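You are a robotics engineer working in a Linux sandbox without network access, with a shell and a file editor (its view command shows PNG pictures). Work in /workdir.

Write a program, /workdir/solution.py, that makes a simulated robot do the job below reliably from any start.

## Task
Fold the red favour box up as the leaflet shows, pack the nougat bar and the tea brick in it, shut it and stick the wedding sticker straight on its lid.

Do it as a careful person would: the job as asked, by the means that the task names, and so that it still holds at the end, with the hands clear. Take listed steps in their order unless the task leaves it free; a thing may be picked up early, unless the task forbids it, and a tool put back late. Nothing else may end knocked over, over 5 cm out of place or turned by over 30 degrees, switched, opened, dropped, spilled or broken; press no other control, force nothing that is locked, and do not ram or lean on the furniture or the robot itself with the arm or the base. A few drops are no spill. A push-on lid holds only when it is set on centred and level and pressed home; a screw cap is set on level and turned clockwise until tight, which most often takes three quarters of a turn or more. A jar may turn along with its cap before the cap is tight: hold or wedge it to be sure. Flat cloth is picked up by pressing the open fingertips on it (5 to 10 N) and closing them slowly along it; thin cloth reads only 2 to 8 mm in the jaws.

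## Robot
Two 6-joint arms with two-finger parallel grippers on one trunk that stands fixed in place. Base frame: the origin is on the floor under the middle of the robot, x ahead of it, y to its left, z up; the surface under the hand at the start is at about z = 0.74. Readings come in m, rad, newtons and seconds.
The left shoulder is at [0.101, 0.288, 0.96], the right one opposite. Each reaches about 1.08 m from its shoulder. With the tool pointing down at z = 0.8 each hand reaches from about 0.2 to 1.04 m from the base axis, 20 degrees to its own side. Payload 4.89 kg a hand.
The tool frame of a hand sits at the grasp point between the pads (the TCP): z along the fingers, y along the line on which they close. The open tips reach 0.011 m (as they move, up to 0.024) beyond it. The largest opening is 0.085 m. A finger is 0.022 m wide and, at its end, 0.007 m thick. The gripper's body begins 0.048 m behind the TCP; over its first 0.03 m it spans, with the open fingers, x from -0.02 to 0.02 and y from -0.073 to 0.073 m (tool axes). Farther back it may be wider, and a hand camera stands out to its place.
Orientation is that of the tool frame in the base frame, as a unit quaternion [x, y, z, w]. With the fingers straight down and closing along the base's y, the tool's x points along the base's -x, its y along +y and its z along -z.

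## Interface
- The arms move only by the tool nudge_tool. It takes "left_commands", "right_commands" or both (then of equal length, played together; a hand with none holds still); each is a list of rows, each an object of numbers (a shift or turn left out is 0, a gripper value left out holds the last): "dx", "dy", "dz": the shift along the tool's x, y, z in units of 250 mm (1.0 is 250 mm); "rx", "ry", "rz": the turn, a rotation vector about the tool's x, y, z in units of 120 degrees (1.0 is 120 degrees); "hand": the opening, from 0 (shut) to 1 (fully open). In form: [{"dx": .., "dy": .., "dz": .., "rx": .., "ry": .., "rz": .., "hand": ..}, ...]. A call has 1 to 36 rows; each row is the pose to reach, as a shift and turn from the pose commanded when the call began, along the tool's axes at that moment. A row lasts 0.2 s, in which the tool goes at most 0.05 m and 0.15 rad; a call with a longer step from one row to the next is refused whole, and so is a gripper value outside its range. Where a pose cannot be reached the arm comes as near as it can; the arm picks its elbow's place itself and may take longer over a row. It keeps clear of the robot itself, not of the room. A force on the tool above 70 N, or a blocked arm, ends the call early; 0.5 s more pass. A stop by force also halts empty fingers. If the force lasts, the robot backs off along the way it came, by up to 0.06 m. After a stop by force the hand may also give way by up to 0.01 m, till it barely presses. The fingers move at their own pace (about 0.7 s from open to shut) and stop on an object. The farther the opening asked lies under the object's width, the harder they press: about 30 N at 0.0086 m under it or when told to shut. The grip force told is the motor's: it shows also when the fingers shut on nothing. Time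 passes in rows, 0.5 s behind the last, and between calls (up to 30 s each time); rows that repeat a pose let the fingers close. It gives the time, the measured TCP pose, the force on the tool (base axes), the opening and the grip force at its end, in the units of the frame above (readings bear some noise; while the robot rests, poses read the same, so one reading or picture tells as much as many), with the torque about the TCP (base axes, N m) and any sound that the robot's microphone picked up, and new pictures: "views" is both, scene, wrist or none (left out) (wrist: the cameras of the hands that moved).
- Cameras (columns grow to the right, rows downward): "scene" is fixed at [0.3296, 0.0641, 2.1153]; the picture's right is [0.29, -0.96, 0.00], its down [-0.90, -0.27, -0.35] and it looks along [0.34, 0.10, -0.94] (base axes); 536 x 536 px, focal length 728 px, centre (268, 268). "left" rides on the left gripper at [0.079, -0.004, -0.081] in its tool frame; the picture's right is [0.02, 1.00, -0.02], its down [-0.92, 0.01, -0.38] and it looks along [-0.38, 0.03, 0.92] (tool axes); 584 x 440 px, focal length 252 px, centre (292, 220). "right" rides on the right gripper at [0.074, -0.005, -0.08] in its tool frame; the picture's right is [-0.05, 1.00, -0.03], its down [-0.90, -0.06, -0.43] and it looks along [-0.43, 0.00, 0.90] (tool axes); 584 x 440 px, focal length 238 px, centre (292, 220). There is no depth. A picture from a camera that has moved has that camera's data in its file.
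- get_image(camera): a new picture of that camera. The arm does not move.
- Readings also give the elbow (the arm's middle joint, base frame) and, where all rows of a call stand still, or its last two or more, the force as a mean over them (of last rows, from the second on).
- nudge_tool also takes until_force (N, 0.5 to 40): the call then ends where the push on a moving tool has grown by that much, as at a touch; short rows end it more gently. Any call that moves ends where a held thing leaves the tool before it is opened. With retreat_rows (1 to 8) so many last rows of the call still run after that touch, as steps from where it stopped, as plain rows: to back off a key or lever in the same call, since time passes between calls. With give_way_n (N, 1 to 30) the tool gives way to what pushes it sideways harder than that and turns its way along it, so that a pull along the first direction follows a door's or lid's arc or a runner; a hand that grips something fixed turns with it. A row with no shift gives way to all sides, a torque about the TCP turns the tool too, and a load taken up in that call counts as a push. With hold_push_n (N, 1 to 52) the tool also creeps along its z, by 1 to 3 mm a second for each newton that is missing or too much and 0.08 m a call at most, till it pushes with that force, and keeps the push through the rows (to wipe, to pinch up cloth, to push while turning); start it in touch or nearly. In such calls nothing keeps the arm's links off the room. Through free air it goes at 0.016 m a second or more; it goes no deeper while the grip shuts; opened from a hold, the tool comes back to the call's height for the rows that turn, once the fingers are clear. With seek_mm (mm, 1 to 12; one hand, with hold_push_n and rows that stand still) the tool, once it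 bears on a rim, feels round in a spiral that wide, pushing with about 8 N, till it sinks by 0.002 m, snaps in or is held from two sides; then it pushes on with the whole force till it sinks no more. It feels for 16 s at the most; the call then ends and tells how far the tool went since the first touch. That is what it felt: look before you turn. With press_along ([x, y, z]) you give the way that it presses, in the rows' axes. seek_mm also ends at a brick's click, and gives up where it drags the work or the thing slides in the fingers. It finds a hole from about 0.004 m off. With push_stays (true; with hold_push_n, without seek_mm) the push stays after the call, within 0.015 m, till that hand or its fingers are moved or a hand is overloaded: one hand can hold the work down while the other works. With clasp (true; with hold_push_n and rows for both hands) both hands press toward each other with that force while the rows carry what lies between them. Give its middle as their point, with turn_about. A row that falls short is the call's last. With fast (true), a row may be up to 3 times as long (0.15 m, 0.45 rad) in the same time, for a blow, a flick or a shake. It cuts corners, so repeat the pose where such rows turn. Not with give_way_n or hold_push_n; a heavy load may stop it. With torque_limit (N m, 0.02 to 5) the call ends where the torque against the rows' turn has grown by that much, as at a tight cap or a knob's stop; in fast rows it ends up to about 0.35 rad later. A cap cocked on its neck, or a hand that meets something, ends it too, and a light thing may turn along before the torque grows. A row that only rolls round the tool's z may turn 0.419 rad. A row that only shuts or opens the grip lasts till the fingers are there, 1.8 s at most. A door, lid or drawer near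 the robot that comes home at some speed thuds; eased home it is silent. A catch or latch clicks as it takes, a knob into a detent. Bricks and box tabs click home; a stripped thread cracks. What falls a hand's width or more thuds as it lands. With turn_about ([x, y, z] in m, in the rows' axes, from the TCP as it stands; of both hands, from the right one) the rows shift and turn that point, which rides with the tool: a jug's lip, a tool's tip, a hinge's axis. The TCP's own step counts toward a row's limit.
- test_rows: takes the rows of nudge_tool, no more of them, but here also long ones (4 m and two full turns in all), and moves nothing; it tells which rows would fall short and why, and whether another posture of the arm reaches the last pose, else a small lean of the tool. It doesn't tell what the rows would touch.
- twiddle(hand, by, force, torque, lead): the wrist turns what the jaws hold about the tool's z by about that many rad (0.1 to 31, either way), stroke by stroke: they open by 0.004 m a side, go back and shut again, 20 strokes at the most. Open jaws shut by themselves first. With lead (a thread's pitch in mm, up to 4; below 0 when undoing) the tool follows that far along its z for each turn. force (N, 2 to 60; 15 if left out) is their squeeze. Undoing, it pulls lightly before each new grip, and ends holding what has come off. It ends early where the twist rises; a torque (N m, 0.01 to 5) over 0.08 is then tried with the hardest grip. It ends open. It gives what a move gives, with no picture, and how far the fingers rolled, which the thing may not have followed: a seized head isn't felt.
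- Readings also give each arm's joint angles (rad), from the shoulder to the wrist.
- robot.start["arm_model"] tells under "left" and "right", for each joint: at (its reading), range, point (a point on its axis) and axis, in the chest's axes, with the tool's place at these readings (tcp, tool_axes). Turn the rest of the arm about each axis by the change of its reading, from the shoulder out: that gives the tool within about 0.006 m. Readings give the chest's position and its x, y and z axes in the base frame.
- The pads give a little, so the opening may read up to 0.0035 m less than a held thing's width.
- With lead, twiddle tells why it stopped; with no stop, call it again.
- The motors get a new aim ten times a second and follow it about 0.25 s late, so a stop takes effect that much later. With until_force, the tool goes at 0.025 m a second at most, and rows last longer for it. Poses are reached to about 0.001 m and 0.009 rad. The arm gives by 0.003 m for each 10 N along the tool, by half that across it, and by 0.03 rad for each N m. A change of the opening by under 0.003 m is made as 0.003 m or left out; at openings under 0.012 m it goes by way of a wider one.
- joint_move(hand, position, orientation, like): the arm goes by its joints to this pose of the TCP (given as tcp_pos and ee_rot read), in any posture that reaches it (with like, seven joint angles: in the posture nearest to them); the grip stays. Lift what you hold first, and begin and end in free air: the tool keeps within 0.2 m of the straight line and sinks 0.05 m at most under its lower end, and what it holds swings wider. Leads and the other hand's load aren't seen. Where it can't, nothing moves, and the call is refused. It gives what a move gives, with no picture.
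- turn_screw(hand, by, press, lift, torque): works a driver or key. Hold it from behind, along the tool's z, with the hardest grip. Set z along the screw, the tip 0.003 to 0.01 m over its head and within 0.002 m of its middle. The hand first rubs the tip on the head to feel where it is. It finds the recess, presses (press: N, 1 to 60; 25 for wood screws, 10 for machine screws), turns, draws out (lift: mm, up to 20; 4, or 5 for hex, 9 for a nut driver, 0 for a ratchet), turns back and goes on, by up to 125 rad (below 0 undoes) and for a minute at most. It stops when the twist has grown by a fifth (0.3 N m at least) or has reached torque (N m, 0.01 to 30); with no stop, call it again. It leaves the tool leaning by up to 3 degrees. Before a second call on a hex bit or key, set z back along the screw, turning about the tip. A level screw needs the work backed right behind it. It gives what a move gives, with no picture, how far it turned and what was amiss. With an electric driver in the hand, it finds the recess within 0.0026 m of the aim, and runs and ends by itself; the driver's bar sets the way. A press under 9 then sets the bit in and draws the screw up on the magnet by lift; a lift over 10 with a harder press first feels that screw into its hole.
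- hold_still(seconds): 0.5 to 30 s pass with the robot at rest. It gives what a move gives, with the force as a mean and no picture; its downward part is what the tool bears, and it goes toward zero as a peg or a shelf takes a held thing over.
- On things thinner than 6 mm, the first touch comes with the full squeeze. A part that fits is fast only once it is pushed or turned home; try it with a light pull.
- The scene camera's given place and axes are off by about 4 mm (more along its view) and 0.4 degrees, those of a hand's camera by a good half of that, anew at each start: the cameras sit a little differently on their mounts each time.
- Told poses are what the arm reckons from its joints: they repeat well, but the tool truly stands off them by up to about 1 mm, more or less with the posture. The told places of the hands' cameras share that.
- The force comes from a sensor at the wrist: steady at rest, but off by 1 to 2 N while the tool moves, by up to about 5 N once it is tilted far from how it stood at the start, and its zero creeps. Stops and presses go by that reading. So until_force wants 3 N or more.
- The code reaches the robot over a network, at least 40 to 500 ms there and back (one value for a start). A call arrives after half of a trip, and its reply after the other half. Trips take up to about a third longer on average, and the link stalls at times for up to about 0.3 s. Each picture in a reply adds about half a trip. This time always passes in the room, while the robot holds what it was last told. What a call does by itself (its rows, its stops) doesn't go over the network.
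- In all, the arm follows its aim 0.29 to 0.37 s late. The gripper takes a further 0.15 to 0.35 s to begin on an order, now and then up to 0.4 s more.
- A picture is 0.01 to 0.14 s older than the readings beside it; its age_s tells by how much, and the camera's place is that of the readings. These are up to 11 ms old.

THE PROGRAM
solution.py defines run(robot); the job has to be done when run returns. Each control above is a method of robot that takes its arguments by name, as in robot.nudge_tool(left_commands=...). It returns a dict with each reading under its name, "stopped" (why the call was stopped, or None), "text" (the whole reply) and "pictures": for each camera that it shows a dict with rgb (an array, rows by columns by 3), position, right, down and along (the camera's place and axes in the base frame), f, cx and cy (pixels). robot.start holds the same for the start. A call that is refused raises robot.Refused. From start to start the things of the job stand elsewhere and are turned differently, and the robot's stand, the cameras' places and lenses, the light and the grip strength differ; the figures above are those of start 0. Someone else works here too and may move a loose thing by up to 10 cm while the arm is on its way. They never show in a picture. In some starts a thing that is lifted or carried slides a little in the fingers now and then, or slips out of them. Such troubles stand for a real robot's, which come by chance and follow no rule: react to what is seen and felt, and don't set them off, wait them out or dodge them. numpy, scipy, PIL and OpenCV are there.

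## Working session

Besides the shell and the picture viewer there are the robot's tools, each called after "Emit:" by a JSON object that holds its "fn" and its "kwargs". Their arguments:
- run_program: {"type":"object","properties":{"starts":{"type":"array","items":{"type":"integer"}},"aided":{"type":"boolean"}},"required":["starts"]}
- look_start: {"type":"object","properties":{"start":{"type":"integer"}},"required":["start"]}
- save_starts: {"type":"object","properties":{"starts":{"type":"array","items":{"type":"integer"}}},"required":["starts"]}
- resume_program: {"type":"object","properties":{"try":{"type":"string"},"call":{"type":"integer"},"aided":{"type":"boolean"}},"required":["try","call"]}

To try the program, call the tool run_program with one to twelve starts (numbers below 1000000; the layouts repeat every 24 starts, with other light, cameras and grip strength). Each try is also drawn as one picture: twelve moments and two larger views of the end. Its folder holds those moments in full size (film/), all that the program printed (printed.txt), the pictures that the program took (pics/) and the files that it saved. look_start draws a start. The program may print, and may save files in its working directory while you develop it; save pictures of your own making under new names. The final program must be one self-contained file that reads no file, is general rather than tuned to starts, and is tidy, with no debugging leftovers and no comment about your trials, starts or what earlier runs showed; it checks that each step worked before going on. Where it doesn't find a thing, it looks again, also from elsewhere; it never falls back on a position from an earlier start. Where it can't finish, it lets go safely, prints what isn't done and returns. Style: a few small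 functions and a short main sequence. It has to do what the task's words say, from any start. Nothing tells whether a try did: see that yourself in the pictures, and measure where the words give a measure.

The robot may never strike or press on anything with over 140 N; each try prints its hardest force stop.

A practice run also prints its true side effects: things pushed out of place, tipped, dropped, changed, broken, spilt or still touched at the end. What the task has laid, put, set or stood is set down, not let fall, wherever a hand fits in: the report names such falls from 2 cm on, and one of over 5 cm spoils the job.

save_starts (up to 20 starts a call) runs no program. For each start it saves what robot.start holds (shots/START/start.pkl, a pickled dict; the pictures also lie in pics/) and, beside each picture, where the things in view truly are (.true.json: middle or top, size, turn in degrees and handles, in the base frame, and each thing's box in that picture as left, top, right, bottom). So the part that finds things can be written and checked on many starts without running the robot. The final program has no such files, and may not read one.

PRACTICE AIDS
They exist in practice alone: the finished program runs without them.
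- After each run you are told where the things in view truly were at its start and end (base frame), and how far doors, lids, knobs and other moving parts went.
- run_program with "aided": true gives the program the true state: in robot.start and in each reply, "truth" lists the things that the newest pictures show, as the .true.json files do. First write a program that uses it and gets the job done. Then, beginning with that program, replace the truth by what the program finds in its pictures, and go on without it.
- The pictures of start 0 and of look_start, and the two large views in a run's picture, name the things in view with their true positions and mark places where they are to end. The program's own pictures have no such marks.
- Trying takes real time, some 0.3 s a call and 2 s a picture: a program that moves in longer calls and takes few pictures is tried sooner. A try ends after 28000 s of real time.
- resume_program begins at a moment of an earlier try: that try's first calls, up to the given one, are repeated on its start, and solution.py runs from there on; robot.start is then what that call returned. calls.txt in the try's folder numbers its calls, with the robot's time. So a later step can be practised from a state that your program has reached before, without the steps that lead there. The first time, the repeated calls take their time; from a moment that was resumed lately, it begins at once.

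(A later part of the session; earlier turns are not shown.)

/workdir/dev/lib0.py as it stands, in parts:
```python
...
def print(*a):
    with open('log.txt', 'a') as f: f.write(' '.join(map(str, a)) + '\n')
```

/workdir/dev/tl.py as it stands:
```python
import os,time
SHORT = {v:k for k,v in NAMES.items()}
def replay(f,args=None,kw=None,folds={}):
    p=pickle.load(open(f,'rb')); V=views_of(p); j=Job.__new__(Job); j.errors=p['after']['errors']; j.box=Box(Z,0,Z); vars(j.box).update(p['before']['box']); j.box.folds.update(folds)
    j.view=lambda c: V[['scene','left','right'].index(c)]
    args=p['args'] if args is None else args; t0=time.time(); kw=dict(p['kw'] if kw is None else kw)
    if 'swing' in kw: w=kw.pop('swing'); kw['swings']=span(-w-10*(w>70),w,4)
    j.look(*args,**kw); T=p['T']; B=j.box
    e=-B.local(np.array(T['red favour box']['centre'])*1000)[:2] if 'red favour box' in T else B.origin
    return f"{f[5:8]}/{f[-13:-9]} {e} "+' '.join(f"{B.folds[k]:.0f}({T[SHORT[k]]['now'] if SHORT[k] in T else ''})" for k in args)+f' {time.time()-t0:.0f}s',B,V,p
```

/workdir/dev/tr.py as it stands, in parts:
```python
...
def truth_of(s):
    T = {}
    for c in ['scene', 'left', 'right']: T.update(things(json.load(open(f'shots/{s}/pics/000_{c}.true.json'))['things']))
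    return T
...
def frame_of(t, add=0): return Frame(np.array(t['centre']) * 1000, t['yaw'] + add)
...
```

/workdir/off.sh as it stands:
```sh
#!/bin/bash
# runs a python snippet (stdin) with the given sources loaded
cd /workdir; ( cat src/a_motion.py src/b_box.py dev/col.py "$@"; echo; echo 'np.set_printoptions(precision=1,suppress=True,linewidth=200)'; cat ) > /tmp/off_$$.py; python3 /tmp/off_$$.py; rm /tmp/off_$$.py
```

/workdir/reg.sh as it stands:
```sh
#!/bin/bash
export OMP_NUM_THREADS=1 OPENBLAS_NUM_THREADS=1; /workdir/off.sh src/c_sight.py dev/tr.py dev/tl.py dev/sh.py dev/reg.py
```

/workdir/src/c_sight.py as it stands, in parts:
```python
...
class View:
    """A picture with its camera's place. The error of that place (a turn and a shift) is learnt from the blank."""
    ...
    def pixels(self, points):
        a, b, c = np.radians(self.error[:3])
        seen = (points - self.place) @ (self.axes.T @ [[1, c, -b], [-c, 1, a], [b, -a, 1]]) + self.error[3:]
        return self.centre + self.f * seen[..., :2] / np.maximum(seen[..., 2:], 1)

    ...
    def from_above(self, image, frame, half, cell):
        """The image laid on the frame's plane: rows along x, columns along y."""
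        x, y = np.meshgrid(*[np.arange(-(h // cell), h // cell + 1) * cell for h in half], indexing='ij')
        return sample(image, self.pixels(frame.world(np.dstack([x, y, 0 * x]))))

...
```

```bash
cd /workdir && ./reg.sh <<'E'
R=[]
for s in range(40):
    st=pickle.load(open(f'shots/{s}/start.pkl','rb')); T=truth_of(s)
    for c in ('left','right'):
        v=View(st['pictures'][c],np.zeros(6)); row=[]
        for k,half,z in (('red favour box',(70,40),1.5),('nougat bar',(60,18),10),('tea brick',(60,18),10)):
            F=frame_of(T[k]); F.origin[2]+=z; u=v.pixels(F.origin)
            ok=20<u[0]<564 and 20<u[1]<260
            col=np.median(v.from_above(v.colour,F,half,2).reshape(-1,3),0); row+=[col[0],col[0]-col[1]] if ok else [np.nan]*2
        R.append(row)
R=np.array(R); np.set_printoptions(precision=2)
print((~np.isnan(R)).sum(0)); print(np.nanpercentile(R,[0,5,15,50,85,95,100],axis=0))
E
```

```text
[55 55  6  6 18 18]
[[ 0.66  0.71  0.3   0.23 -0.45  0.12]
 [ 0.7   0.78  0.3   0.25 -0.43  0.12]
 [ 0.79  0.84  0.3   0.29 -0.36  0.14]
 [ 0.88  1.07  0.34  0.33 -0.27  0.17]
 [ 1.    1.33  0.4   0.39 -0.2   0.35]
 [ 1.1   1.5   0.42  0.41 -0.15  0.44]
 [ 1.18  1.81  0.42  0.43 -0.14  0.56]]
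```

```bash
cd /workdir && ls && wc -l src/*.py dev/*.py && cat mkd.sh && cat src/a_motion.py
```

```text
__pycache__
ang.py
aud.sh
dev
ed.py
last.sh
lg.sh
lgs.sh
mk.sh
mkd.sh
mkt.sh
mont.py
off.sh
pics
reg.sh
runs
shots
solution.py
src
start0
tab.py
v
   211 src/a_motion.py
    86 src/b_box.py
   425 src/c_sight.py
   530 src/d_fold.py
   142 src/e_pack.py
    34 dev/boxf.py
    66 dev/col.py
    51 dev/dbg.py
    29 dev/e1.py
    26 dev/e2.py
    11 dev/e3.py
    28 dev/e4.py
    12 dev/e5.py
     9 dev/ears.py
   112 dev/f1.py
    77 dev/f2.py
    30 dev/f3.py
    63 dev/f4.py
    66 dev/f5.py
    79 dev/fake.py
    12 dev/k1.py
    24 dev/kin.py
    68 dev/lib0.py
     6 dev/main.py
    14 dev/reg.py
    30 dev/sh.py
   124 dev/spy.py
    31 dev/t.py
    19 dev/t2.py
    16 dev/tb.py
    10 dev/tl.py
    21 dev/tr.py
    13 dev/x.py
    22 dev/x1.py
  2497 total
#!/bin/bash
# development build: the sources plus the spy
cd /workdir; cat src/[a-e]_*.py dev/spy.py "$@" > solution.py; python3 -m py_compile solution.py
"""Folds the red favour box, packs the two bars, shuts the lid and puts the sticker on.

Lengths are in mm and angles in degrees. The box frame has its origin on the table under the
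middle of the box's floor, x toward the lid, y to the left. A side is +1 (left) or -1 (right).
"""
import re

import cv2
import numpy as np
from scipy.spatial.transform import Rotation

X, Y, Z = np.eye(3)
LEFT, RIGHT = 1, -1
TOUCHED, LOST = 'as much as was asked', 'left the tool'
DOWN = np.diag([-1.0, 1.0, -1.0])


class Trouble(Exception):
    """A step did not work and cannot be put right."""


def check(worked, complaint):
    if not worked:
        raise Trouble(complaint)


def unit(v):
    return np.asarray(v, float) / np.linalg.norm(v)


def rot(axis, degrees):
    return Rotation.from_rotvec(unit(axis) * np.radians(degrees)).as_matrix()


def sin(degrees):
    return np.sin(np.radians(degrees))


def cos(degrees):
    return np.cos(np.radians(degrees))


def span(first, last, step):
    return np.linspace(first, last, int(np.ceil(abs(last - first) / step)) + 1)


def tool(spin=0, lean_x=0, lean_y=0):
    """Fingers down and closing along y, spun about the vertical, the wrist leant toward +x and +y."""
    return rot(Y, lean_x) @ rot(X, -lean_y) @ rot(Z, spin) @ DOWN


def tip_reach(gap):
    """How far the fingertips stand beyond the TCP at this opening."""
    return np.sqrt(57.5 ** 2 - (gap / 2 - 5.5) ** 2) - 33


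class Frame:
    def __init__(self, origin=(0, 0, 0), yaw=0.0):
        self.origin, self.yaw = np.array(origin, float), yaw

    @property
    def axes(self):
        return rot(Z, self.yaw)

    def world(self, point):
        return self.origin + np.asarray(point, float) @ self.axes.T

    def local(self, point):
        return (np.asarray(point, float) - self.origin) @ self.axes


WORLD = Frame()
STILL = (None,)


class Hand:
    """One arm. A waypoint is (point between the fingertips, tool axes, opening), in a frame."""

    def __init__(self, robot, side, readings):
        self.robot, self.side, self.readings = robot, side, readings
        self.name = 'left' if side == LEFT else 'right'
        self.gap, self.clicks = self.width, 0
        self.shoulder = np.add(readings['chest position'], robot.start['arm_model'][self.name]['point'][0]) * 1000

    def read(self, key):
        return np.array(self.readings[f'{self.name}_{key}'], float)

    @property
    def pose(self):
        return self.read('tcp_pos') * 1000, Rotation.from_quat(self.read('ee_rot')).as_matrix()

    @property
    def width(self):
        return float(self.read('gripper_width')) * 1000

    def tip(self, frame):
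        place, axes = self.pose
        return frame.local(place + axes[:, 2] * tip_reach(self.gap))

    def axes(self, frame):
        return frame.axes.T @ self.pose[1]

    def force(self, frame):
        return self.read('ft_force') @ frame.axes

    def parts(self):
        """The corners of blocks that hold the fingers, the hand's camera and its wrist, in the base frame."""
        def block(*slices):
            return tip + np.array([(x, y, -back) for back, xs, ys in slices for x in xs for y in ys]) @ axes.T

        tip, axes, half = self.tip(WORLD), self.axes(WORLD), self.width / 2
        for sign in (1, -1):
            slices = [(back, (-wide, wide), (sign * inner, sign * outer)) for back, wide, inner, outer in (
                (-3, 14, half - 3, half + 11), (36, 17, half - 3, half + 23), (52, 22, half - 6, half + 34), (85, 23, 0, 74))]
            yield from (block(*pair) for pair in zip(slices, slices[1:]))
        yield block((66, (-23, 23), (-40, 40)), (105, (-40, 40), (-45, 45)), (330, (-60, 60), (-60, 60)))

    def slack(self, frame, tip, axes):
        """How much farther the arm could stretch with its shut fingertips in this pose."""
        along = frame.axes @ axes[:, 2]
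        wrist = frame.world(tip) - 266 * along - self.shoulder
        distance = np.hypot(*wrist[:2])
        bearing = np.arctan2(wrist[1], wrist[0]) + self.side * np.arcsin(134 / distance)
        link = unit([-along[2], along[0] * np.cos(bearing) + along[1] * np.sin(bearing)])
        return 817 - np.linalg.norm([np.sqrt(distance ** 2 - 134 ** 2), wrist[2]] - 100 * link)

    def within_reach(self, frame, tip, axes):
        """These tool axes, with the wrist leant toward the shoulder as far as the reach needs."""
        about = np.cross(tip - frame.local(self.shoulder), Z)
        for lean in np.arange(0, 40, .5):
            if self.slack(frame, tip, rot(about, lean) @ axes) > 8:
                return rot(about, lean) @ axes
        raise Trouble(f'the {self.name} hand cannot reach')

    def nudge(self, rows, **options):
        reply = self.robot.nudge_tool(**{self.name + '_commands': rows}, **options)
        self.readings.update(reply)
        self.clicks += ''.join(re.findall('heard:.*', reply['text'])).count('click')
        if 'out of reach' in reply['text']:
            raise Trouble(f'the {self.name} hand cannot reach')
        if reply['stopped'] and not any(words in reply['stopped'] for words in (TOUCHED, LOST)):
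            raise Trouble(f"the {self.name} hand was {reply['stopped']}")
        return reply

    def plan(self, frame, waypoints, step, turn):
        """Cuts the way through the waypoints into TCP poses one row apart."""
        tip, axes, gap = self.tip(frame), self.axes(frame), self.gap
        poses = []
        for waypoint in waypoints:
            to_tip, to_axes, to_gap = (old if new is None else new for old, new in
                                       zip((tip, axes, gap), (*waypoint, None, None)))
            to_axes = self.within_reach(frame, to_tip, to_axes)
            shift, swing = np.subtract(to_tip, tip), Rotation.from_matrix(axes.T @ to_axes).as_rotvec()
            count = int(np.ceil(max(np.linalg.norm(shift) / step, np.degrees(np.linalg.norm(swing)) / turn, 1)))
            for part in np.arange(1, count + 1) / count:
                now = frame.axes @ axes @ Rotation.from_rotvec(swing * part).as_matrix()
                opening = gap + (to_gap - gap) * part
                poses.append((frame.world(tip + shift * part) - now[:, 2] * tip_reach(opening), now, opening))
            tip, axes, gap = np.array(to_tip, float), to_axes, to_gap
        return poses

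    def row(self, start, place, axes, gap):
        change = [*(place - start[0]) @ start[1] / 250,
                  *Rotation.from_matrix(start[1].T @ axes).as_rotvec(degrees=True) / 120]
        row = dict(zip(('dx', 'dy', 'dz', 'rx', 'ry', 'rz'), map(float, change)))
        if gap != self.gap:
            row['hand'], self.gap = float(np.clip(gap / 85, 0, 1)), gap
        return row

    def move(self, frame, *waypoints, step=40, turn=8, **options):
        """Goes through the waypoints; only a touch that was asked for ends the way early."""
        poses, start = self.plan(frame, waypoints, step, turn), self.pose
        while poses:
            batch = poses[:36]
            stopped = self.nudge([self.row(start, *pose) for pose in batch], **options)['stopped']
            if not stopped:
                poses, start = poses[36:], batch[-1]
            elif TOUCHED in stopped:
                return True
            else:
                poses, start = poses[int(re.search(r'row (\d+)', stopped)[1]) - 1:], self.pose
                self.gap = self.width
        return False

    def shift(self, frame, by, **options):
        return self.move(frame, (self.tip(frame) + by,), **options)

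    def grip(self, gap):
        self.gap = gap
        self.nudge([{'hand': gap / 85}])
        return self.width

    def touch(self, frame, by, force=3):
        """Moves by at most this much; tells whether something was met."""
        return self.shift(frame, by, step=2.5, until_force=force)

    def push(self, frame, along, force, *waypoints, **options):
        """Goes through the waypoints while it keeps up a push."""
        return self.move(frame, *waypoints, hold_push_n=force,
                         press_along=(unit(along) @ self.axes(frame)).tolist(), **options)

    def press(self, force, sideways=0 * Z):
        """Presses down, with just this share of the force to a side, until the hand is next moved."""
        self.push(WORLD, sideways - Z, force, *[STILL] * 5, push_stays=True)
        for _ in range(2):
            drag = self.force(WORLD) * [1, 1, 0] + force * sideways
            if np.linalg.norm(drag) > 3.5:
                self.push(WORLD, sideways - Z, force, (self.tip(WORLD) + .17 * drag,), STILL, STILL, push_stays=True)

    def wait(self, seconds):
        self.readings.update(self.robot.hold_still(seconds=seconds))
```

```bash
cd /workdir && cat src/b_box.py src/c_sight.py
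```

```text
FRONT, BACK = -1, 1
SIDES = ENDS = (1, -1)
CARD = 3.0


def round_about(corners):
    """Points along the sides of a polygon, in order."""
    return np.linspace(corners, np.roll(corners, -1, 0), 6, endpoint=False, axis=1).reshape(-1, 3)


class Box(Frame):
    """The carton: where it lies, its length, width and height, and how far each flap is folded."""

    def __init__(self, origin, yaw, size, folds=()):
        super().__init__(origin, yaw)
        self.L, self.W, self.H = size
        self.folds = dict(folds)

    def placed(self, origin, yaw):
        return Box(origin, yaw, (self.L, self.W, self.H), self.folds)

    def flaps(self):
        """Each flap as it lies flat: name, parent, a point of its crease, outward, along, outline."""
        L, W, H = self.L, self.W, self.H

        def both(*half):
            return [*half, *[(out, -along) for out, along in half[::-1]]]

        wall, lid, tuck, ear, wing = L / 2 - 3, L / 2 - 10.4, L / 2 - 16, .45 * W, H - 9
        yield 'floor', None, -W / 2 * X, X, Y, both((0, L / 2), (W, L / 2))
        yield ('wall', FRONT), 'floor', -W / 2 * X, -X, Y, both((0, wall), (H, wall), (H, 11), (H - 8, 8), (H - 11, 2))
        yield ('wall', BACK), 'floor', W / 2 * X, X, Y, both((0, wall), (H + 1, wall))
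        yield 'lid', ('wall', BACK), (W / 2 + H + 1) * X, X, Y, both((0, lid), (W - 3, lid))
        yield 'tuck', 'lid', (1.5 * W + H - 2) * X, X, Y, both((0, tuck), (H - 27, tuck), (H - 13, tuck - 6), (H - 7, tuck - 20))
        for side in SIDES:
            out = side * Y
            for end in ENDS:
                yield (('ear', end, side), ('wall', end), end * W / 2 * X + (L / 2 - 3.5) * out, out, end * X,
                       [(0, 3.5), (ear, 3.5), (ear, H - 17), (25, H - 3), (0, H - 3)])
            yield ('outer', side), 'floor', L / 2 * out, out, X, both((0, W / 2 + 1), (H, W / 2 + 1))
            yield ('rim', side), ('outer', side), (L / 2 + H) * out, out, X, both((0, W / 2 - 3), (6.9, W / 2 - 3))
            yield ('inner', side), ('rim', side), (L / 2 + H + 6.9) * out, out, X, both((0, W / 2 - 3), (H - 2.5, W / 2 - 6))
            yield (('wing', side), 'lid', (W / 2 + H + 1) * X + lid * out, out, X,
                   np.array([(0, .01), (.26, .05), (.52, .165), (.75, .3), (.92, .43), (1, .57), (1, .72), (0, .88)]) * (wing, W - 3))

    def panels(self):
        """Each flap as it now stands: a point of its crease, its axes (outward, along, inner face), its outline."""
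        moves, panels = {None: (np.eye(3), CARD / 2 * Z)}, {}
        for name, parent, crease, outward, along, outline in self.flaps():
            turn, shift = moves[parent]
            place, turn = turn @ crease + shift, turn @ rot(np.cross(outward, Z), self.folds.get(name, 0))
            moves[name] = turn, place - turn @ crease
            panels[name] = place, np.array([outward, along, Z]) @ turn.T, np.array(outline, float)
        return panels

    def faces(self):
        """The card's red faces and its bare cut edges, each as (corners, outward normal, whether it is red)."""
        panels, faces = self.panels(), []
        places, lines = zip(*[(place, axes[1]) for place, axes, _ in panels.values()])
        for place, axes, outline in panels.values():
            ring, lift = place + outline @ axes[:2], axes[2] * CARD / 2
            faces += [(ring + lift, lift, True), (ring - lift, -lift, True)]
            on_crease = np.linalg.norm(np.cross(ring[:, None] - places, lines), axis=2) < 1
            after = np.roll(ring, -1, 0)
            normals = np.cross(after - ring, np.cross(ring, after).sum(0))
            for a, b, normal, crease in zip(ring, after, normals, (on_crease & np.roll(on_crease, -1, 0)).any(1)):
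                faces.append((np.array([a + lift, b + lift, b - lift, a - lift]), normal, crease))
        return faces


class Block(Frame):
    """A bar or the sticker: a block round its origin."""

    def __init__(self, origin, yaw, size):
        super().__init__(origin, yaw)
        self.size = np.array(size, float)

    def faces(self):
        square = np.array([(1, 1, 1), (-1, 1, 1), (-1, -1, 1), (1, -1, 1)]) / 2
        return [(sign * np.roll(square, k, 1) * self.size, sign * np.roll(Z, k), True) for k in range(3) for sign in (1, -1)]

    def outline(self):
        """Points all round its top, in the base frame."""
        return round_about(self.world(self.faces()[0][0]))


RED = .55
BAR, BAR_ON_EDGE, STICKER, FEEDER = (140, 42, 20), (140, 20, 42), (76, 60, .4), (118, 120, 75)


class View:
    """A picture with its camera's place. The error of that place (a turn and a shift) is learnt from the blank."""

    def __init__(self, picture, error, hands=()):
        rgb = picture['rgb'].astype(np.float32)
        self.place, self.axes = np.array(picture['position']) * 1000, np.array([picture[k] for k in ('right', 'down', 'along')])
        self.f, self.centre, self.error = picture['f'], np.array([picture['cx'], picture['cy']]) - .5, error
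        r, g, b = np.log(rgb + 8).transpose(2, 0, 1)
        self.colour = np.dstack([r - g, b - g, g / 4])
        self.redness, self.paint, self.light = r - g, rgb[..., 0] - 1.2 * rgb[..., 1], rgb[..., 1]
        self.hidden = np.zeros(g.shape, np.uint8)
        for part in (part for hand in hands for part in hand.parts()):
            part = part[self.depth(part) > 12]
            if len(part) > 2:
                cv2.fillConvexPoly(self.hidden, cv2.convexHull(np.int32(self.pixels(part))), 1)
        self.red = np.float32((self.redness > RED) - .5) * (1 - self.hidden)

    def depth(self, points):
        return (points - self.place) @ self.axes[2]

    def pixels(self, points):
        a, b, c = np.radians(self.error[:3])
        seen = (points - self.place) @ (self.axes.T @ [[1, c, -b], [-c, 1, a], [b, -a, 1]]) + self.error[3:]
        return self.centre + self.f * seen[..., :2] / np.maximum(seen[..., 2:], 1)

    def rays(self, pixels):
        return (pixels - self.centre) / self.f @ self.axes[:2] + self.axes[2]

    def point(self, pixel, height):
        """The point at this height that shows at this pixel."""
        aim = np.array(pixel, float)
        for _ in range(3):
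            ray = self.rays(aim)
            point = self.place + ray * (height - self.place[2]) / ray[2]
            aim += pixel - self.pixels(point)
        return point

    def from_above(self, image, frame, half, cell):
        """The image laid on the frame's plane: rows along x, columns along y."""
        x, y = np.meshgrid(*[np.arange(-(h // cell), h // cell + 1) * cell for h in half], indexing='ij')
        return sample(image, self.pixels(frame.world(np.dstack([x, y, 0 * x]))))

    def shown(self, shape):
        """The shape's faces that are turned to the camera: index of the first corner, corners, normal, colour."""
        first, axes = 0, shape.axes
        for corners, normal, painted in shape.faces():
            corners, normal = shape.origin + corners @ axes.T, axes @ normal
            if (corners[0] - self.place) @ normal < 0 and self.depth(corners).min() > 12:
                yield first, corners, normal, painted
            first += len(corners)

    def silhouette(self, shape, margin=0):
        covered = np.pad(0 * self.red, margin)
        for corners, _, _ in shape.faces():
            ring = round_about(shape.world(corners))
            if (self.depth(ring) > 12).any():
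                cv2.fillPoly(covered, [np.int32(self.pixels(ring[self.depth(ring) > 12]) + margin + .5)], 1)
        return covered

    def edges(self, shape, step=5):
        """Points at which the shape's colour should end: two corners, the share between them, the way out."""
        faces, ends, shares, outs, at = list(self.shown(shape)), [], [], [], []
        for first, corners, _, _ in (face for face in faces if face[3]):
            ring = self.pixels(corners)
            turn = np.sign(cv2.contourArea(np.float32(ring), True))
            for i, j in zip(range(len(ring)), np.roll(range(len(ring)), -1)):
                run = ring[j] - ring[i]
                count = int(min(np.linalg.norm(corners[j] - corners[i]) / step, np.linalg.norm(run) / 2))
                for share in (np.arange(count) + .5) / max(count, 1):
                    ends.append((first + i, first + j))
                    shares.append(share)
                    at.append(ring[i] + share * run)
                    outs.append(turn * unit([run[1], -run[0]]))
        ends, shares, outs, at = np.int32(ends).reshape(-1, 2), np.array(shares), np.reshape(outs, (-1, 2)), np.reshape(at, (-1, 2))
        if not len(at):
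            return ends, shares, outs
        probes = np.stack([at - 1.5 * outs, at + 1.5 * outs])
        rays, nearest, colour = self.rays(probes), np.full(probes.shape[:2], np.inf), np.zeros(probes.shape[:2], bool)
        for _, corners, normal, painted in faces:
            depth = (corners[0] - self.place) @ normal / np.minimum(rays @ normal, -1e-9)
            hit = inside(probes, self.pixels(corners)) & (depth < nearest)
            nearest[hit], colour[hit] = depth[hit], painted
        keep = colour[0] & ~colour[1] & (sample(1 - self.hidden, probes, cv2.BORDER_CONSTANT) > 0).all(0)
        return ends[keep], shares[keep], outs[keep]

    def profiles(self, image, at, outs, reach):
        """The image across each edge point, from inside to outside, in half pixels."""
        across = at[:, None] + outs[:, None] * np.arange(-reach, reach + .25, .5)[:, None]
        return sum(sample(image, across + k * outs[:, None, ::-1] * [1, -1]) for k in (-1.5, 0, 1.5)) / 3


def sample(image, pixels, border=cv2.BORDER_REPLICATE):
    return cv2.remap(image, np.float32(pixels), None, cv2.INTER_LINEAR, borderMode=border)


def inside(points, ring):
    (x, y), a, b = np.moveaxis(points[..., None, :], -1, 0), ring.T, np.roll(ring, 1, 0).T
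    crossing = ((a[1] > y) != (b[1] > y)) & (x < a[0] + (y - a[1]) * (b[0] - a[0]) / (b[1] - a[1] + 1e-9))
    return crossing.sum(-1) % 2 == 1


def red_edge(profile):
    """How sharp the step out of red card is along a profile, and how surely it is one."""
    paint, redness = profile('paint'), profile('redness')
    return paint[:, 2:-6] - paint[:, 6:-2], np.clip((redness[:, :-8] - redness[:, 8:] - .1) / .3, 0, 1)


def white_edge(profile):
    light = profile('light')
    return light[:, 2:-6] - light[:, 6:-2], np.clip(np.log((light[:, :-8] + 8) / (light[:, 8:] + 8)) / .4 - .5, 0, 1)


def any_edge(profile):
    colour = profile('colour')
    sharp, broad = (np.linalg.norm(d, axis=2) for d in (colour[:, 2:-6] - colour[:, 6:-2], colour[:, :-8] - colour[:, 8:]))
    return sharp, np.clip((broad - .04) / .08, 0, 1)


def corners_of(shape):
    return shape.world(np.concatenate([face[0] for face in shape.faces()]))


def along_edges(corners, ends, shares):
    return corners[ends[:, 0]] + (corners[ends[:, 1]] - corners[ends[:, 0]]) * shares[:, None]


def measure(view, shape, corners, kind, within):
    """Seeks each edge of the shape within so many mm; gives the points, where they show, and how surely."""
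    ends, shares, outs = view.edges(shape)
    if not len(ends):
        return ends, shares, outs, shares, shares
    points = along_edges(corners, ends, shares)
    at, reach = view.pixels(points), np.clip(within * view.f / view.depth(points), 1.5, 40)
    most = np.ceil(reach.max())
    sharp, sure = kind(lambda name: view.profiles(getattr(view, name), at, outs, most + 2))
    offsets = np.arange(-most, most + .25, .5)
    strength = np.maximum(sharp, 0) * sure
    best = (np.sqrt(strength) * np.maximum(1 - (offsets / (reach[:, None] + .5)) ** 4, 0)).argmax(1)
    weights = strength ** 2 * (abs(offsets - offsets[best, None]) <= 1) + 1e-9
    found = (at * outs).sum(1) + (weights * offsets).sum(1) / weights.sum(1)
    return ends, shares, outs, found, sure[np.arange(len(best)), best]


def support(views, shape, kind, within=1.5):
    """How many of the shape's edge points show where they should, and how many should show."""
    corners = corners_of(shape)
    sure = np.concatenate([measure(view, shape, corners, kind, within)[4] for view in views])
    return sure.sum(), len(sure)


def fit(views, shape, kind, unknowns, ranges=(12, 7, 4, 2.5)):
    """Moves the unknowns, each (holder, key, spread), till the shape's edges lie on those in the pictures."""
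    def misses(corners):
        return np.concatenate([found - (view.pixels(along_edges(corners, ends, shares)) * outs).sum(1)
                               for view, (ends, shares, outs, found, _) in zip(views, seen)])

    spreads, moved = np.array([spread for _, _, spread in unknowns], float), np.zeros(len(unknowns))
    for within in ranges:
        corners = corners_of(shape)
        seen = [measure(view, shape, corners, kind, within) for view in views]
        miss, sure, slopes = misses(corners), np.concatenate([s[4] for s in seen]), []
        for holder, key, _ in unknowns:
            holder[key] += .01
            slopes.append((miss - misses(corners_of(shape))) / .01)
            holder[key] -= .01
        slopes, step = np.array(slopes), 0 * moved
        for scale in np.geomspace(within, .7, 10):
            weighted = slopes * sure / (1 + ((miss - step @ slopes) / scale) ** 2) ** 2 / 6
            step = np.linalg.solve(weighted @ slopes.T + np.diag(spreads ** -2), weighted @ miss - moved / spreads ** 2)
        moved += step
        for (holder, key, _), change in zip(unknowns, step):
            holder[key] += change


def placing(shape, spread=10):
    return [(shape.origin, 0, spread), (shape.origin, 1, spread), (vars(shape), 'yaw', spread / 2)]


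def seek_box(view, box):
    """A copy of the box, put where its shape covers the most red."""
    def match(yaw):
        shape = view.silhouette(box.placed(box.origin, yaw), 100)
        x, y, w, h = cv2.boundingRect(np.uint8(shape))
        _, most, _, where = cv2.minMaxLoc(cv2.matchTemplate(np.pad(view.red, 100), shape[y:y + h, x:x + w], cv2.TM_CCORR))
        return most, yaw, np.subtract(where, (x, y))

    _, yaw, shift = max(map(match, box.yaw + np.arange(-40, 41, 5)))
    return box.placed(view.point(view.pixels(box.origin) + shift, box.origin[2]), yaw)


def settle(views, box, flaps, swings):
    """Fits the box's place and flaps to the views, and tells how well they then agree."""
    def agreement(folds=()):
        box.folds.update(folds)
        seen, due = support(views, box, red_edge)
        return seen - .3 * due + sum((view.red * view.silhouette(box)).sum() for view in views) / 40

    def folds(spread):
        return [(box.folds, flap, spread if flap in flaps else 3) for flap in box.folds]

    if len(swings):
        fit(views, box, red_edge, placing(box, 6) + folds(.01), (10, 5))
        first, expected = flaps[0], box.folds[flaps[0]]
        box.folds[first] = expected + max(swings, key=lambda swing: agreement({first: expected + swing}) - abs(swing) / 20)
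    fit(views, box, red_edge, placing(box, 6) + folds(10), (5, 4, 2.5) if len(swings) else (12, 7, 4, 2.5))
    return agreement()


def find_blank(view, table):
    box = Box((750, 0, table), 0, (190, 113, 63))
    count, labels, stats, middles = cv2.connectedComponentsWithStats(np.uint8(cv2.blur(view.redness, (5, 5)) > RED))
    if count < 2:
        return None
    largest = 1 + stats[1:, cv2.CC_STAT_AREA].argmax()
    middle, best = view.point(middles[largest], table), (0,)
    shape = np.zeros((151, 151), np.float32)
    for corners, _, _ in box.faces():
        cv2.fillPoly(shape, [np.int32(corners[:, 1::-1] / 4 + 75.5)], 1)
    for yaw in range(-90, 90, 3):
        frame = Frame(middle, yaw)
        red = np.float32(view.from_above(view.redness, frame, (460, 460), 4) > RED)
        _, most, _, (column, row) = cv2.minMaxLoc(cv2.matchTemplate(red, shape, cv2.TM_CCORR) / shape.sum())
        best = max(best, (most, yaw, frame.world([4 * row - 160, 4 * column - 160, 0])))
    if best[0] < .7:
        return None
    _, box.yaw, box.origin = best
    fit([view], box, red_edge, placing(box) + [(vars(box), key, 8) for key in 'LWH'], (20, 12, 7, 4))
    return box


def find_table_edge(view, box):
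    """A frame on the table's front edge, x into the table."""
    def step(yaw):
        frame = Frame(box.origin, yaw)
        colour = view.from_above(view.colour, frame, (400, 480), 4)[:90]
        steps = np.median(np.linalg.norm(colour[4:] - colour[:-4], axis=2), axis=1)
        return steps.max(), yaw, frame.world((4 * steps.argmax() - 392) * X)

    strength, yaw, place = max(map(step, range(-45, 46)))
    return Frame(place, yaw) if strength > .08 else Frame(box.world(-box.W * .8 * X), box.yaw)


def bare_table(colour):
    """Marks the large smooth patches of the table's tint in a picture taken from above."""
    colour = cv2.GaussianBlur(colour, (0, 0), 1)
    smooth = np.linalg.norm(cv2.morphologyEx(colour, cv2.MORPH_GRADIENT, np.ones((3, 3))), axis=2) < .06
    tint = np.median(colour[smooth & (colour[..., 2] >= np.median(colour[smooth, 2]))], axis=0)
    plain = smooth & (np.linalg.norm((colour - tint)[..., :2], axis=2) < .13)
    _, labels, stats, _ = cv2.connectedComponentsWithStats(np.uint8(plain), connectivity=4)
    return np.float32((stats[:, cv2.CC_STAT_AREA] > 150)[labels] & plain)


def bar_likeness(colour, long, wide):
    """How much each cell looks like the middle of a bar that lies along the columns, with bare table round it."""
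    bare = np.maximum(bare_table(colour), cv2.blur(colour[..., 0], (3, 3)) > .7)
    covered, near, far = (cv2.boxFilter(bare, -1, (2 * (wide + k) + 1, 2 * (long + k) + 1), normalize=False) for k in (-1, 5, 8))
    free = (far - near) / (12 * (long + wide + 14))
    colour = np.dstack([colour, .15 * cv2.dilate(bare, np.ones((3, 3)))])
    side, end, whole = (cv2.blur(colour, window) for window in ((3, long), (2 * wide - 1, 3), (2 * wide - 1, long)))
    steps, fits = [], covered < .4 * long * wide
    for a in (1, -1):
        inner = np.roll(whole, a * long // 2, 0)
        fits &= (inner[..., 0] < .7) & (inner[..., 2] > 1)
        steps.append(np.linalg.norm(np.roll(end, a * (long - 2), 0) - np.roll(end, a * (long + 3), 0), axis=2))
        for b in (1, -1):
            rim, outer = (np.roll(side, (a * long // 2, b * k), (0, 1)) for k in (wide - 2, wide + 3))
            steps.append(np.minimum(np.linalg.norm(rim - outer, axis=2), np.linalg.norm(inner - outer, axis=2)))
    return np.sqrt(np.min(steps, 0) * np.mean(steps, 0)) * fits * free ** 2


def seek_bars(view, middle, half, cell=3):
    """The bars about this point of the ground, the plainest first."""
    found = []
    for size, odds in ((BAR, 1), (BAR_ON_EDGE, .6)):
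        for yaw in range(-150, 30, 5):
            frame = Frame(middle + size[2] * Z, yaw)
            score = odds * bar_likeness(view.from_above(view.colour, frame, (half, half), cell), *[round(k / 2 / cell) for k in size[:2]])
            while score.max() > .125:
                _, most, _, (column, row) = cv2.minMaxLoc(score)
                place = frame.world([cell * (row - half // cell), cell * (column - half // cell), -size[2] / 2])
                found.append((most, Block(place, yaw, size)))
                cv2.circle(score, (column, row), 12, 0, -1)
    bars = []
    for _, bar in sorted(found, key=lambda entry: -entry[0]):
        if all((abs(other.local(bar.origin))[:2] > (90, 35)).any() for other in bars):
            bars.append(bar)
    return bars


def seek_sticker(view, middle, half):
    """The bright sticker on the dark top of its feeder, about this point of the table: (score, sticker)."""
    pattern = np.full((57, 53), .6, np.float32)
    pattern[13:52, 6:47], pattern[5:30, 16:37] = 0, 1

    def match(yaw):
        frame = Frame(middle + FEEDER[2] * Z, yaw)
        light = np.log(np.maximum(view.from_above(view.light, frame, (half, half), 3), 70))
        _, most, _, (column, row) = cv2.minMaxLoc(cv2.matchTemplate(light, pattern, cv2.TM_CCOEFF_NORMED))
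        return most, Block(frame.world([3 * (row + 17 - half // 3), 3 * (column + 26 - half // 3), 0]), yaw, STICKER)

    return max(map(match, range(-90, 90, 5)), key=lambda entry: entry[0])


class Job:
    """The robot's hands, and what its cameras have found."""

    def __init__(self, robot):
        self.robot, readings = robot, dict(robot.start)
        self.hand = {side: Hand(robot, side, readings) for side in SIDES}
        self.errors = {camera: np.zeros(6) for camera in ('scene', 'left', 'right')}
        self.box = self.edge = None

    def view(self, camera):
        picture = self.robot.get_image(camera=camera)['pictures'][camera]
        return View(picture, self.errors[camera], self.hand.values())

    def outlooks(self, side):
        """The scene as it shows now; then, with that hand elsewhere, the scene and what the hand sees."""
        yield self.view('scene')
        hand, back = self.hand[side], (self.hand[side].tip(WORLD), self.hand[side].axes(WORLD))
        for x, y in ((420, 480), (700, 480), (720, 250)):
            hand.move(WORLD, ((*back[0][:2], 1030),), ((x, side * y, 1030), tool(0, -15), 85), STILL)
            views = self.view('scene'), self.view(hand.name)
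            hand.move(WORLD, ((*back[0][:2], 1030), back[1]), back)
            yield from views

    def find(self, what, side, seek):
        for view in self.outlooks(side):
            found = seek(view)
            if found:
                return found
        raise Trouble(f'{what} is not to be seen')

    def park(self):
        for side, hand in self.hand.items():
            hand.move(WORLD, ((400, side * 400, 960), tool(), 85))

    def examine(self, box):
        """Gives close views of the blank from both hands, and the table's height as felt through the card."""
        views = []
        for side, hand in self.hand.items():
            for pose in (((0, side * 130, 150), tool(0, -10)), ((10, side * 90, 90), tool(-90 * side, -15))):
                hand.move(box, pose, STILL, STILL)
                views.append(self.view(hand.name))
            hand.move(box, ((-60, side * 200, 130), tool(0, -5)))
        hand = max(self.hand.values(), key=lambda hand: hand.slack(box, Z, tool()))
        hand.move(box, (70 * Z, tool(), 0), (25 * Z,))
        check(hand.touch(box, -45 * Z, 4), 'the table is not under the hand')
        hand.push(box, -Z, 4, *[STILL] * 4, push_stays=True)
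        table = hand.tip(WORLD)[2] - CARD
        hand.move(box, (100 * Z,))
        return views, table

    def survey(self):
        """Finds the blank, and learns its size and the cameras' errors while it lies still."""
        def blank():
            self.park()
            return self.find('the box', LEFT, lambda view: find_blank(view, 740))

        box = blank()
        for _ in range(4):
            views, table = self.examine(box)
            before, box = box, blank()
            if np.linalg.norm(box.origin - before.origin) < 2 and abs(box.yaw - before.yaw) < .7:
                break
        scene = self.view('scene')
        box.origin = scene.point(scene.pixels(box.origin), table)
        cameras = [(error, k, (.4, .4, .4, 4, 4, 8)[k] * (1 if name == 'scene' else .6))
                   for name, error in self.errors.items() for k in range(6)]
        unknowns = placing(box, 30) + [(vars(box), key, 8) for key in 'LWH'] + cameras
        fit([scene, *views], box, red_edge, unknowns, (30, 20, 12, 7, 4, 2.5))
        self.box, self.edge = box, find_table_edge(scene, box)

    def look(self, *flaps, swings=()):
        """Finds how the box now lies and how these flaps stand; the first may be off by any of the swings."""
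        views = [self.view(camera) for camera in self.errors]
        boxes = [self.box, seek_box(views[0], self.box)]
        if np.linalg.norm(boxes[1].origin - self.box.origin) < 6 and abs(boxes[1].yaw - self.box.yaw) < 6:
            del boxes[1]
        vars(self.box).update(vars(max(boxes, key=lambda box: settle(views, box, flaps, swings))))

    def angle(self, flap, expected, least):
        self.box.folds[flap] = expected
        self.look(flap, swings=span(least - expected, 24, 4))
        return self.box.folds[flap]

    def loose_bars(self, count):
        """So many bars on the table, the pink one first."""
        def seek(view):
            bars = [bar for bar in seek_bars(view, self.edge.world([250, 200, 0]), 540)
                    if 0 < self.edge.local(bar.origin)[0] < 500 and not self.in_box(bar)][:count]
            return len(bars) == count and sorted(bars, key=lambda bar: -view.from_above(view.redness, bar, (50, 9), 3).mean())

        return self.find('a bar', LEFT, seek)

    def in_box(self, bar):
        return (abs(self.box.local(bar.origin))[:2] < (self.box.W / 2, self.box.L / 2)).all()

    def bars_near(self, middle):
        """The bars that the left hand sees from close by, about this point of the ground."""
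        view = self.view('left')
        bars = seek_bars(view, middle, 180)
        for bar in bars:
            fit([view], bar, any_edge, placing(bar), (6, 4, 2.5))
        return bars

    def sticker(self):
        def seek(view):
            score, sticker = seek_sticker(view, self.edge.world([250, -250, 0]), 480)
            return score > .55 and sticker

        return self.find('the sticker', RIGHT, seek)

    def sticker_near(self, sticker):
        view = self.view('right')
        score, near = seek_sticker(view, sticker.origin - FEEDER[2] * Z, 160)
        if score > .5:
            fit([view], near, white_edge, placing(near), (8, 4, 2))
            return near
```

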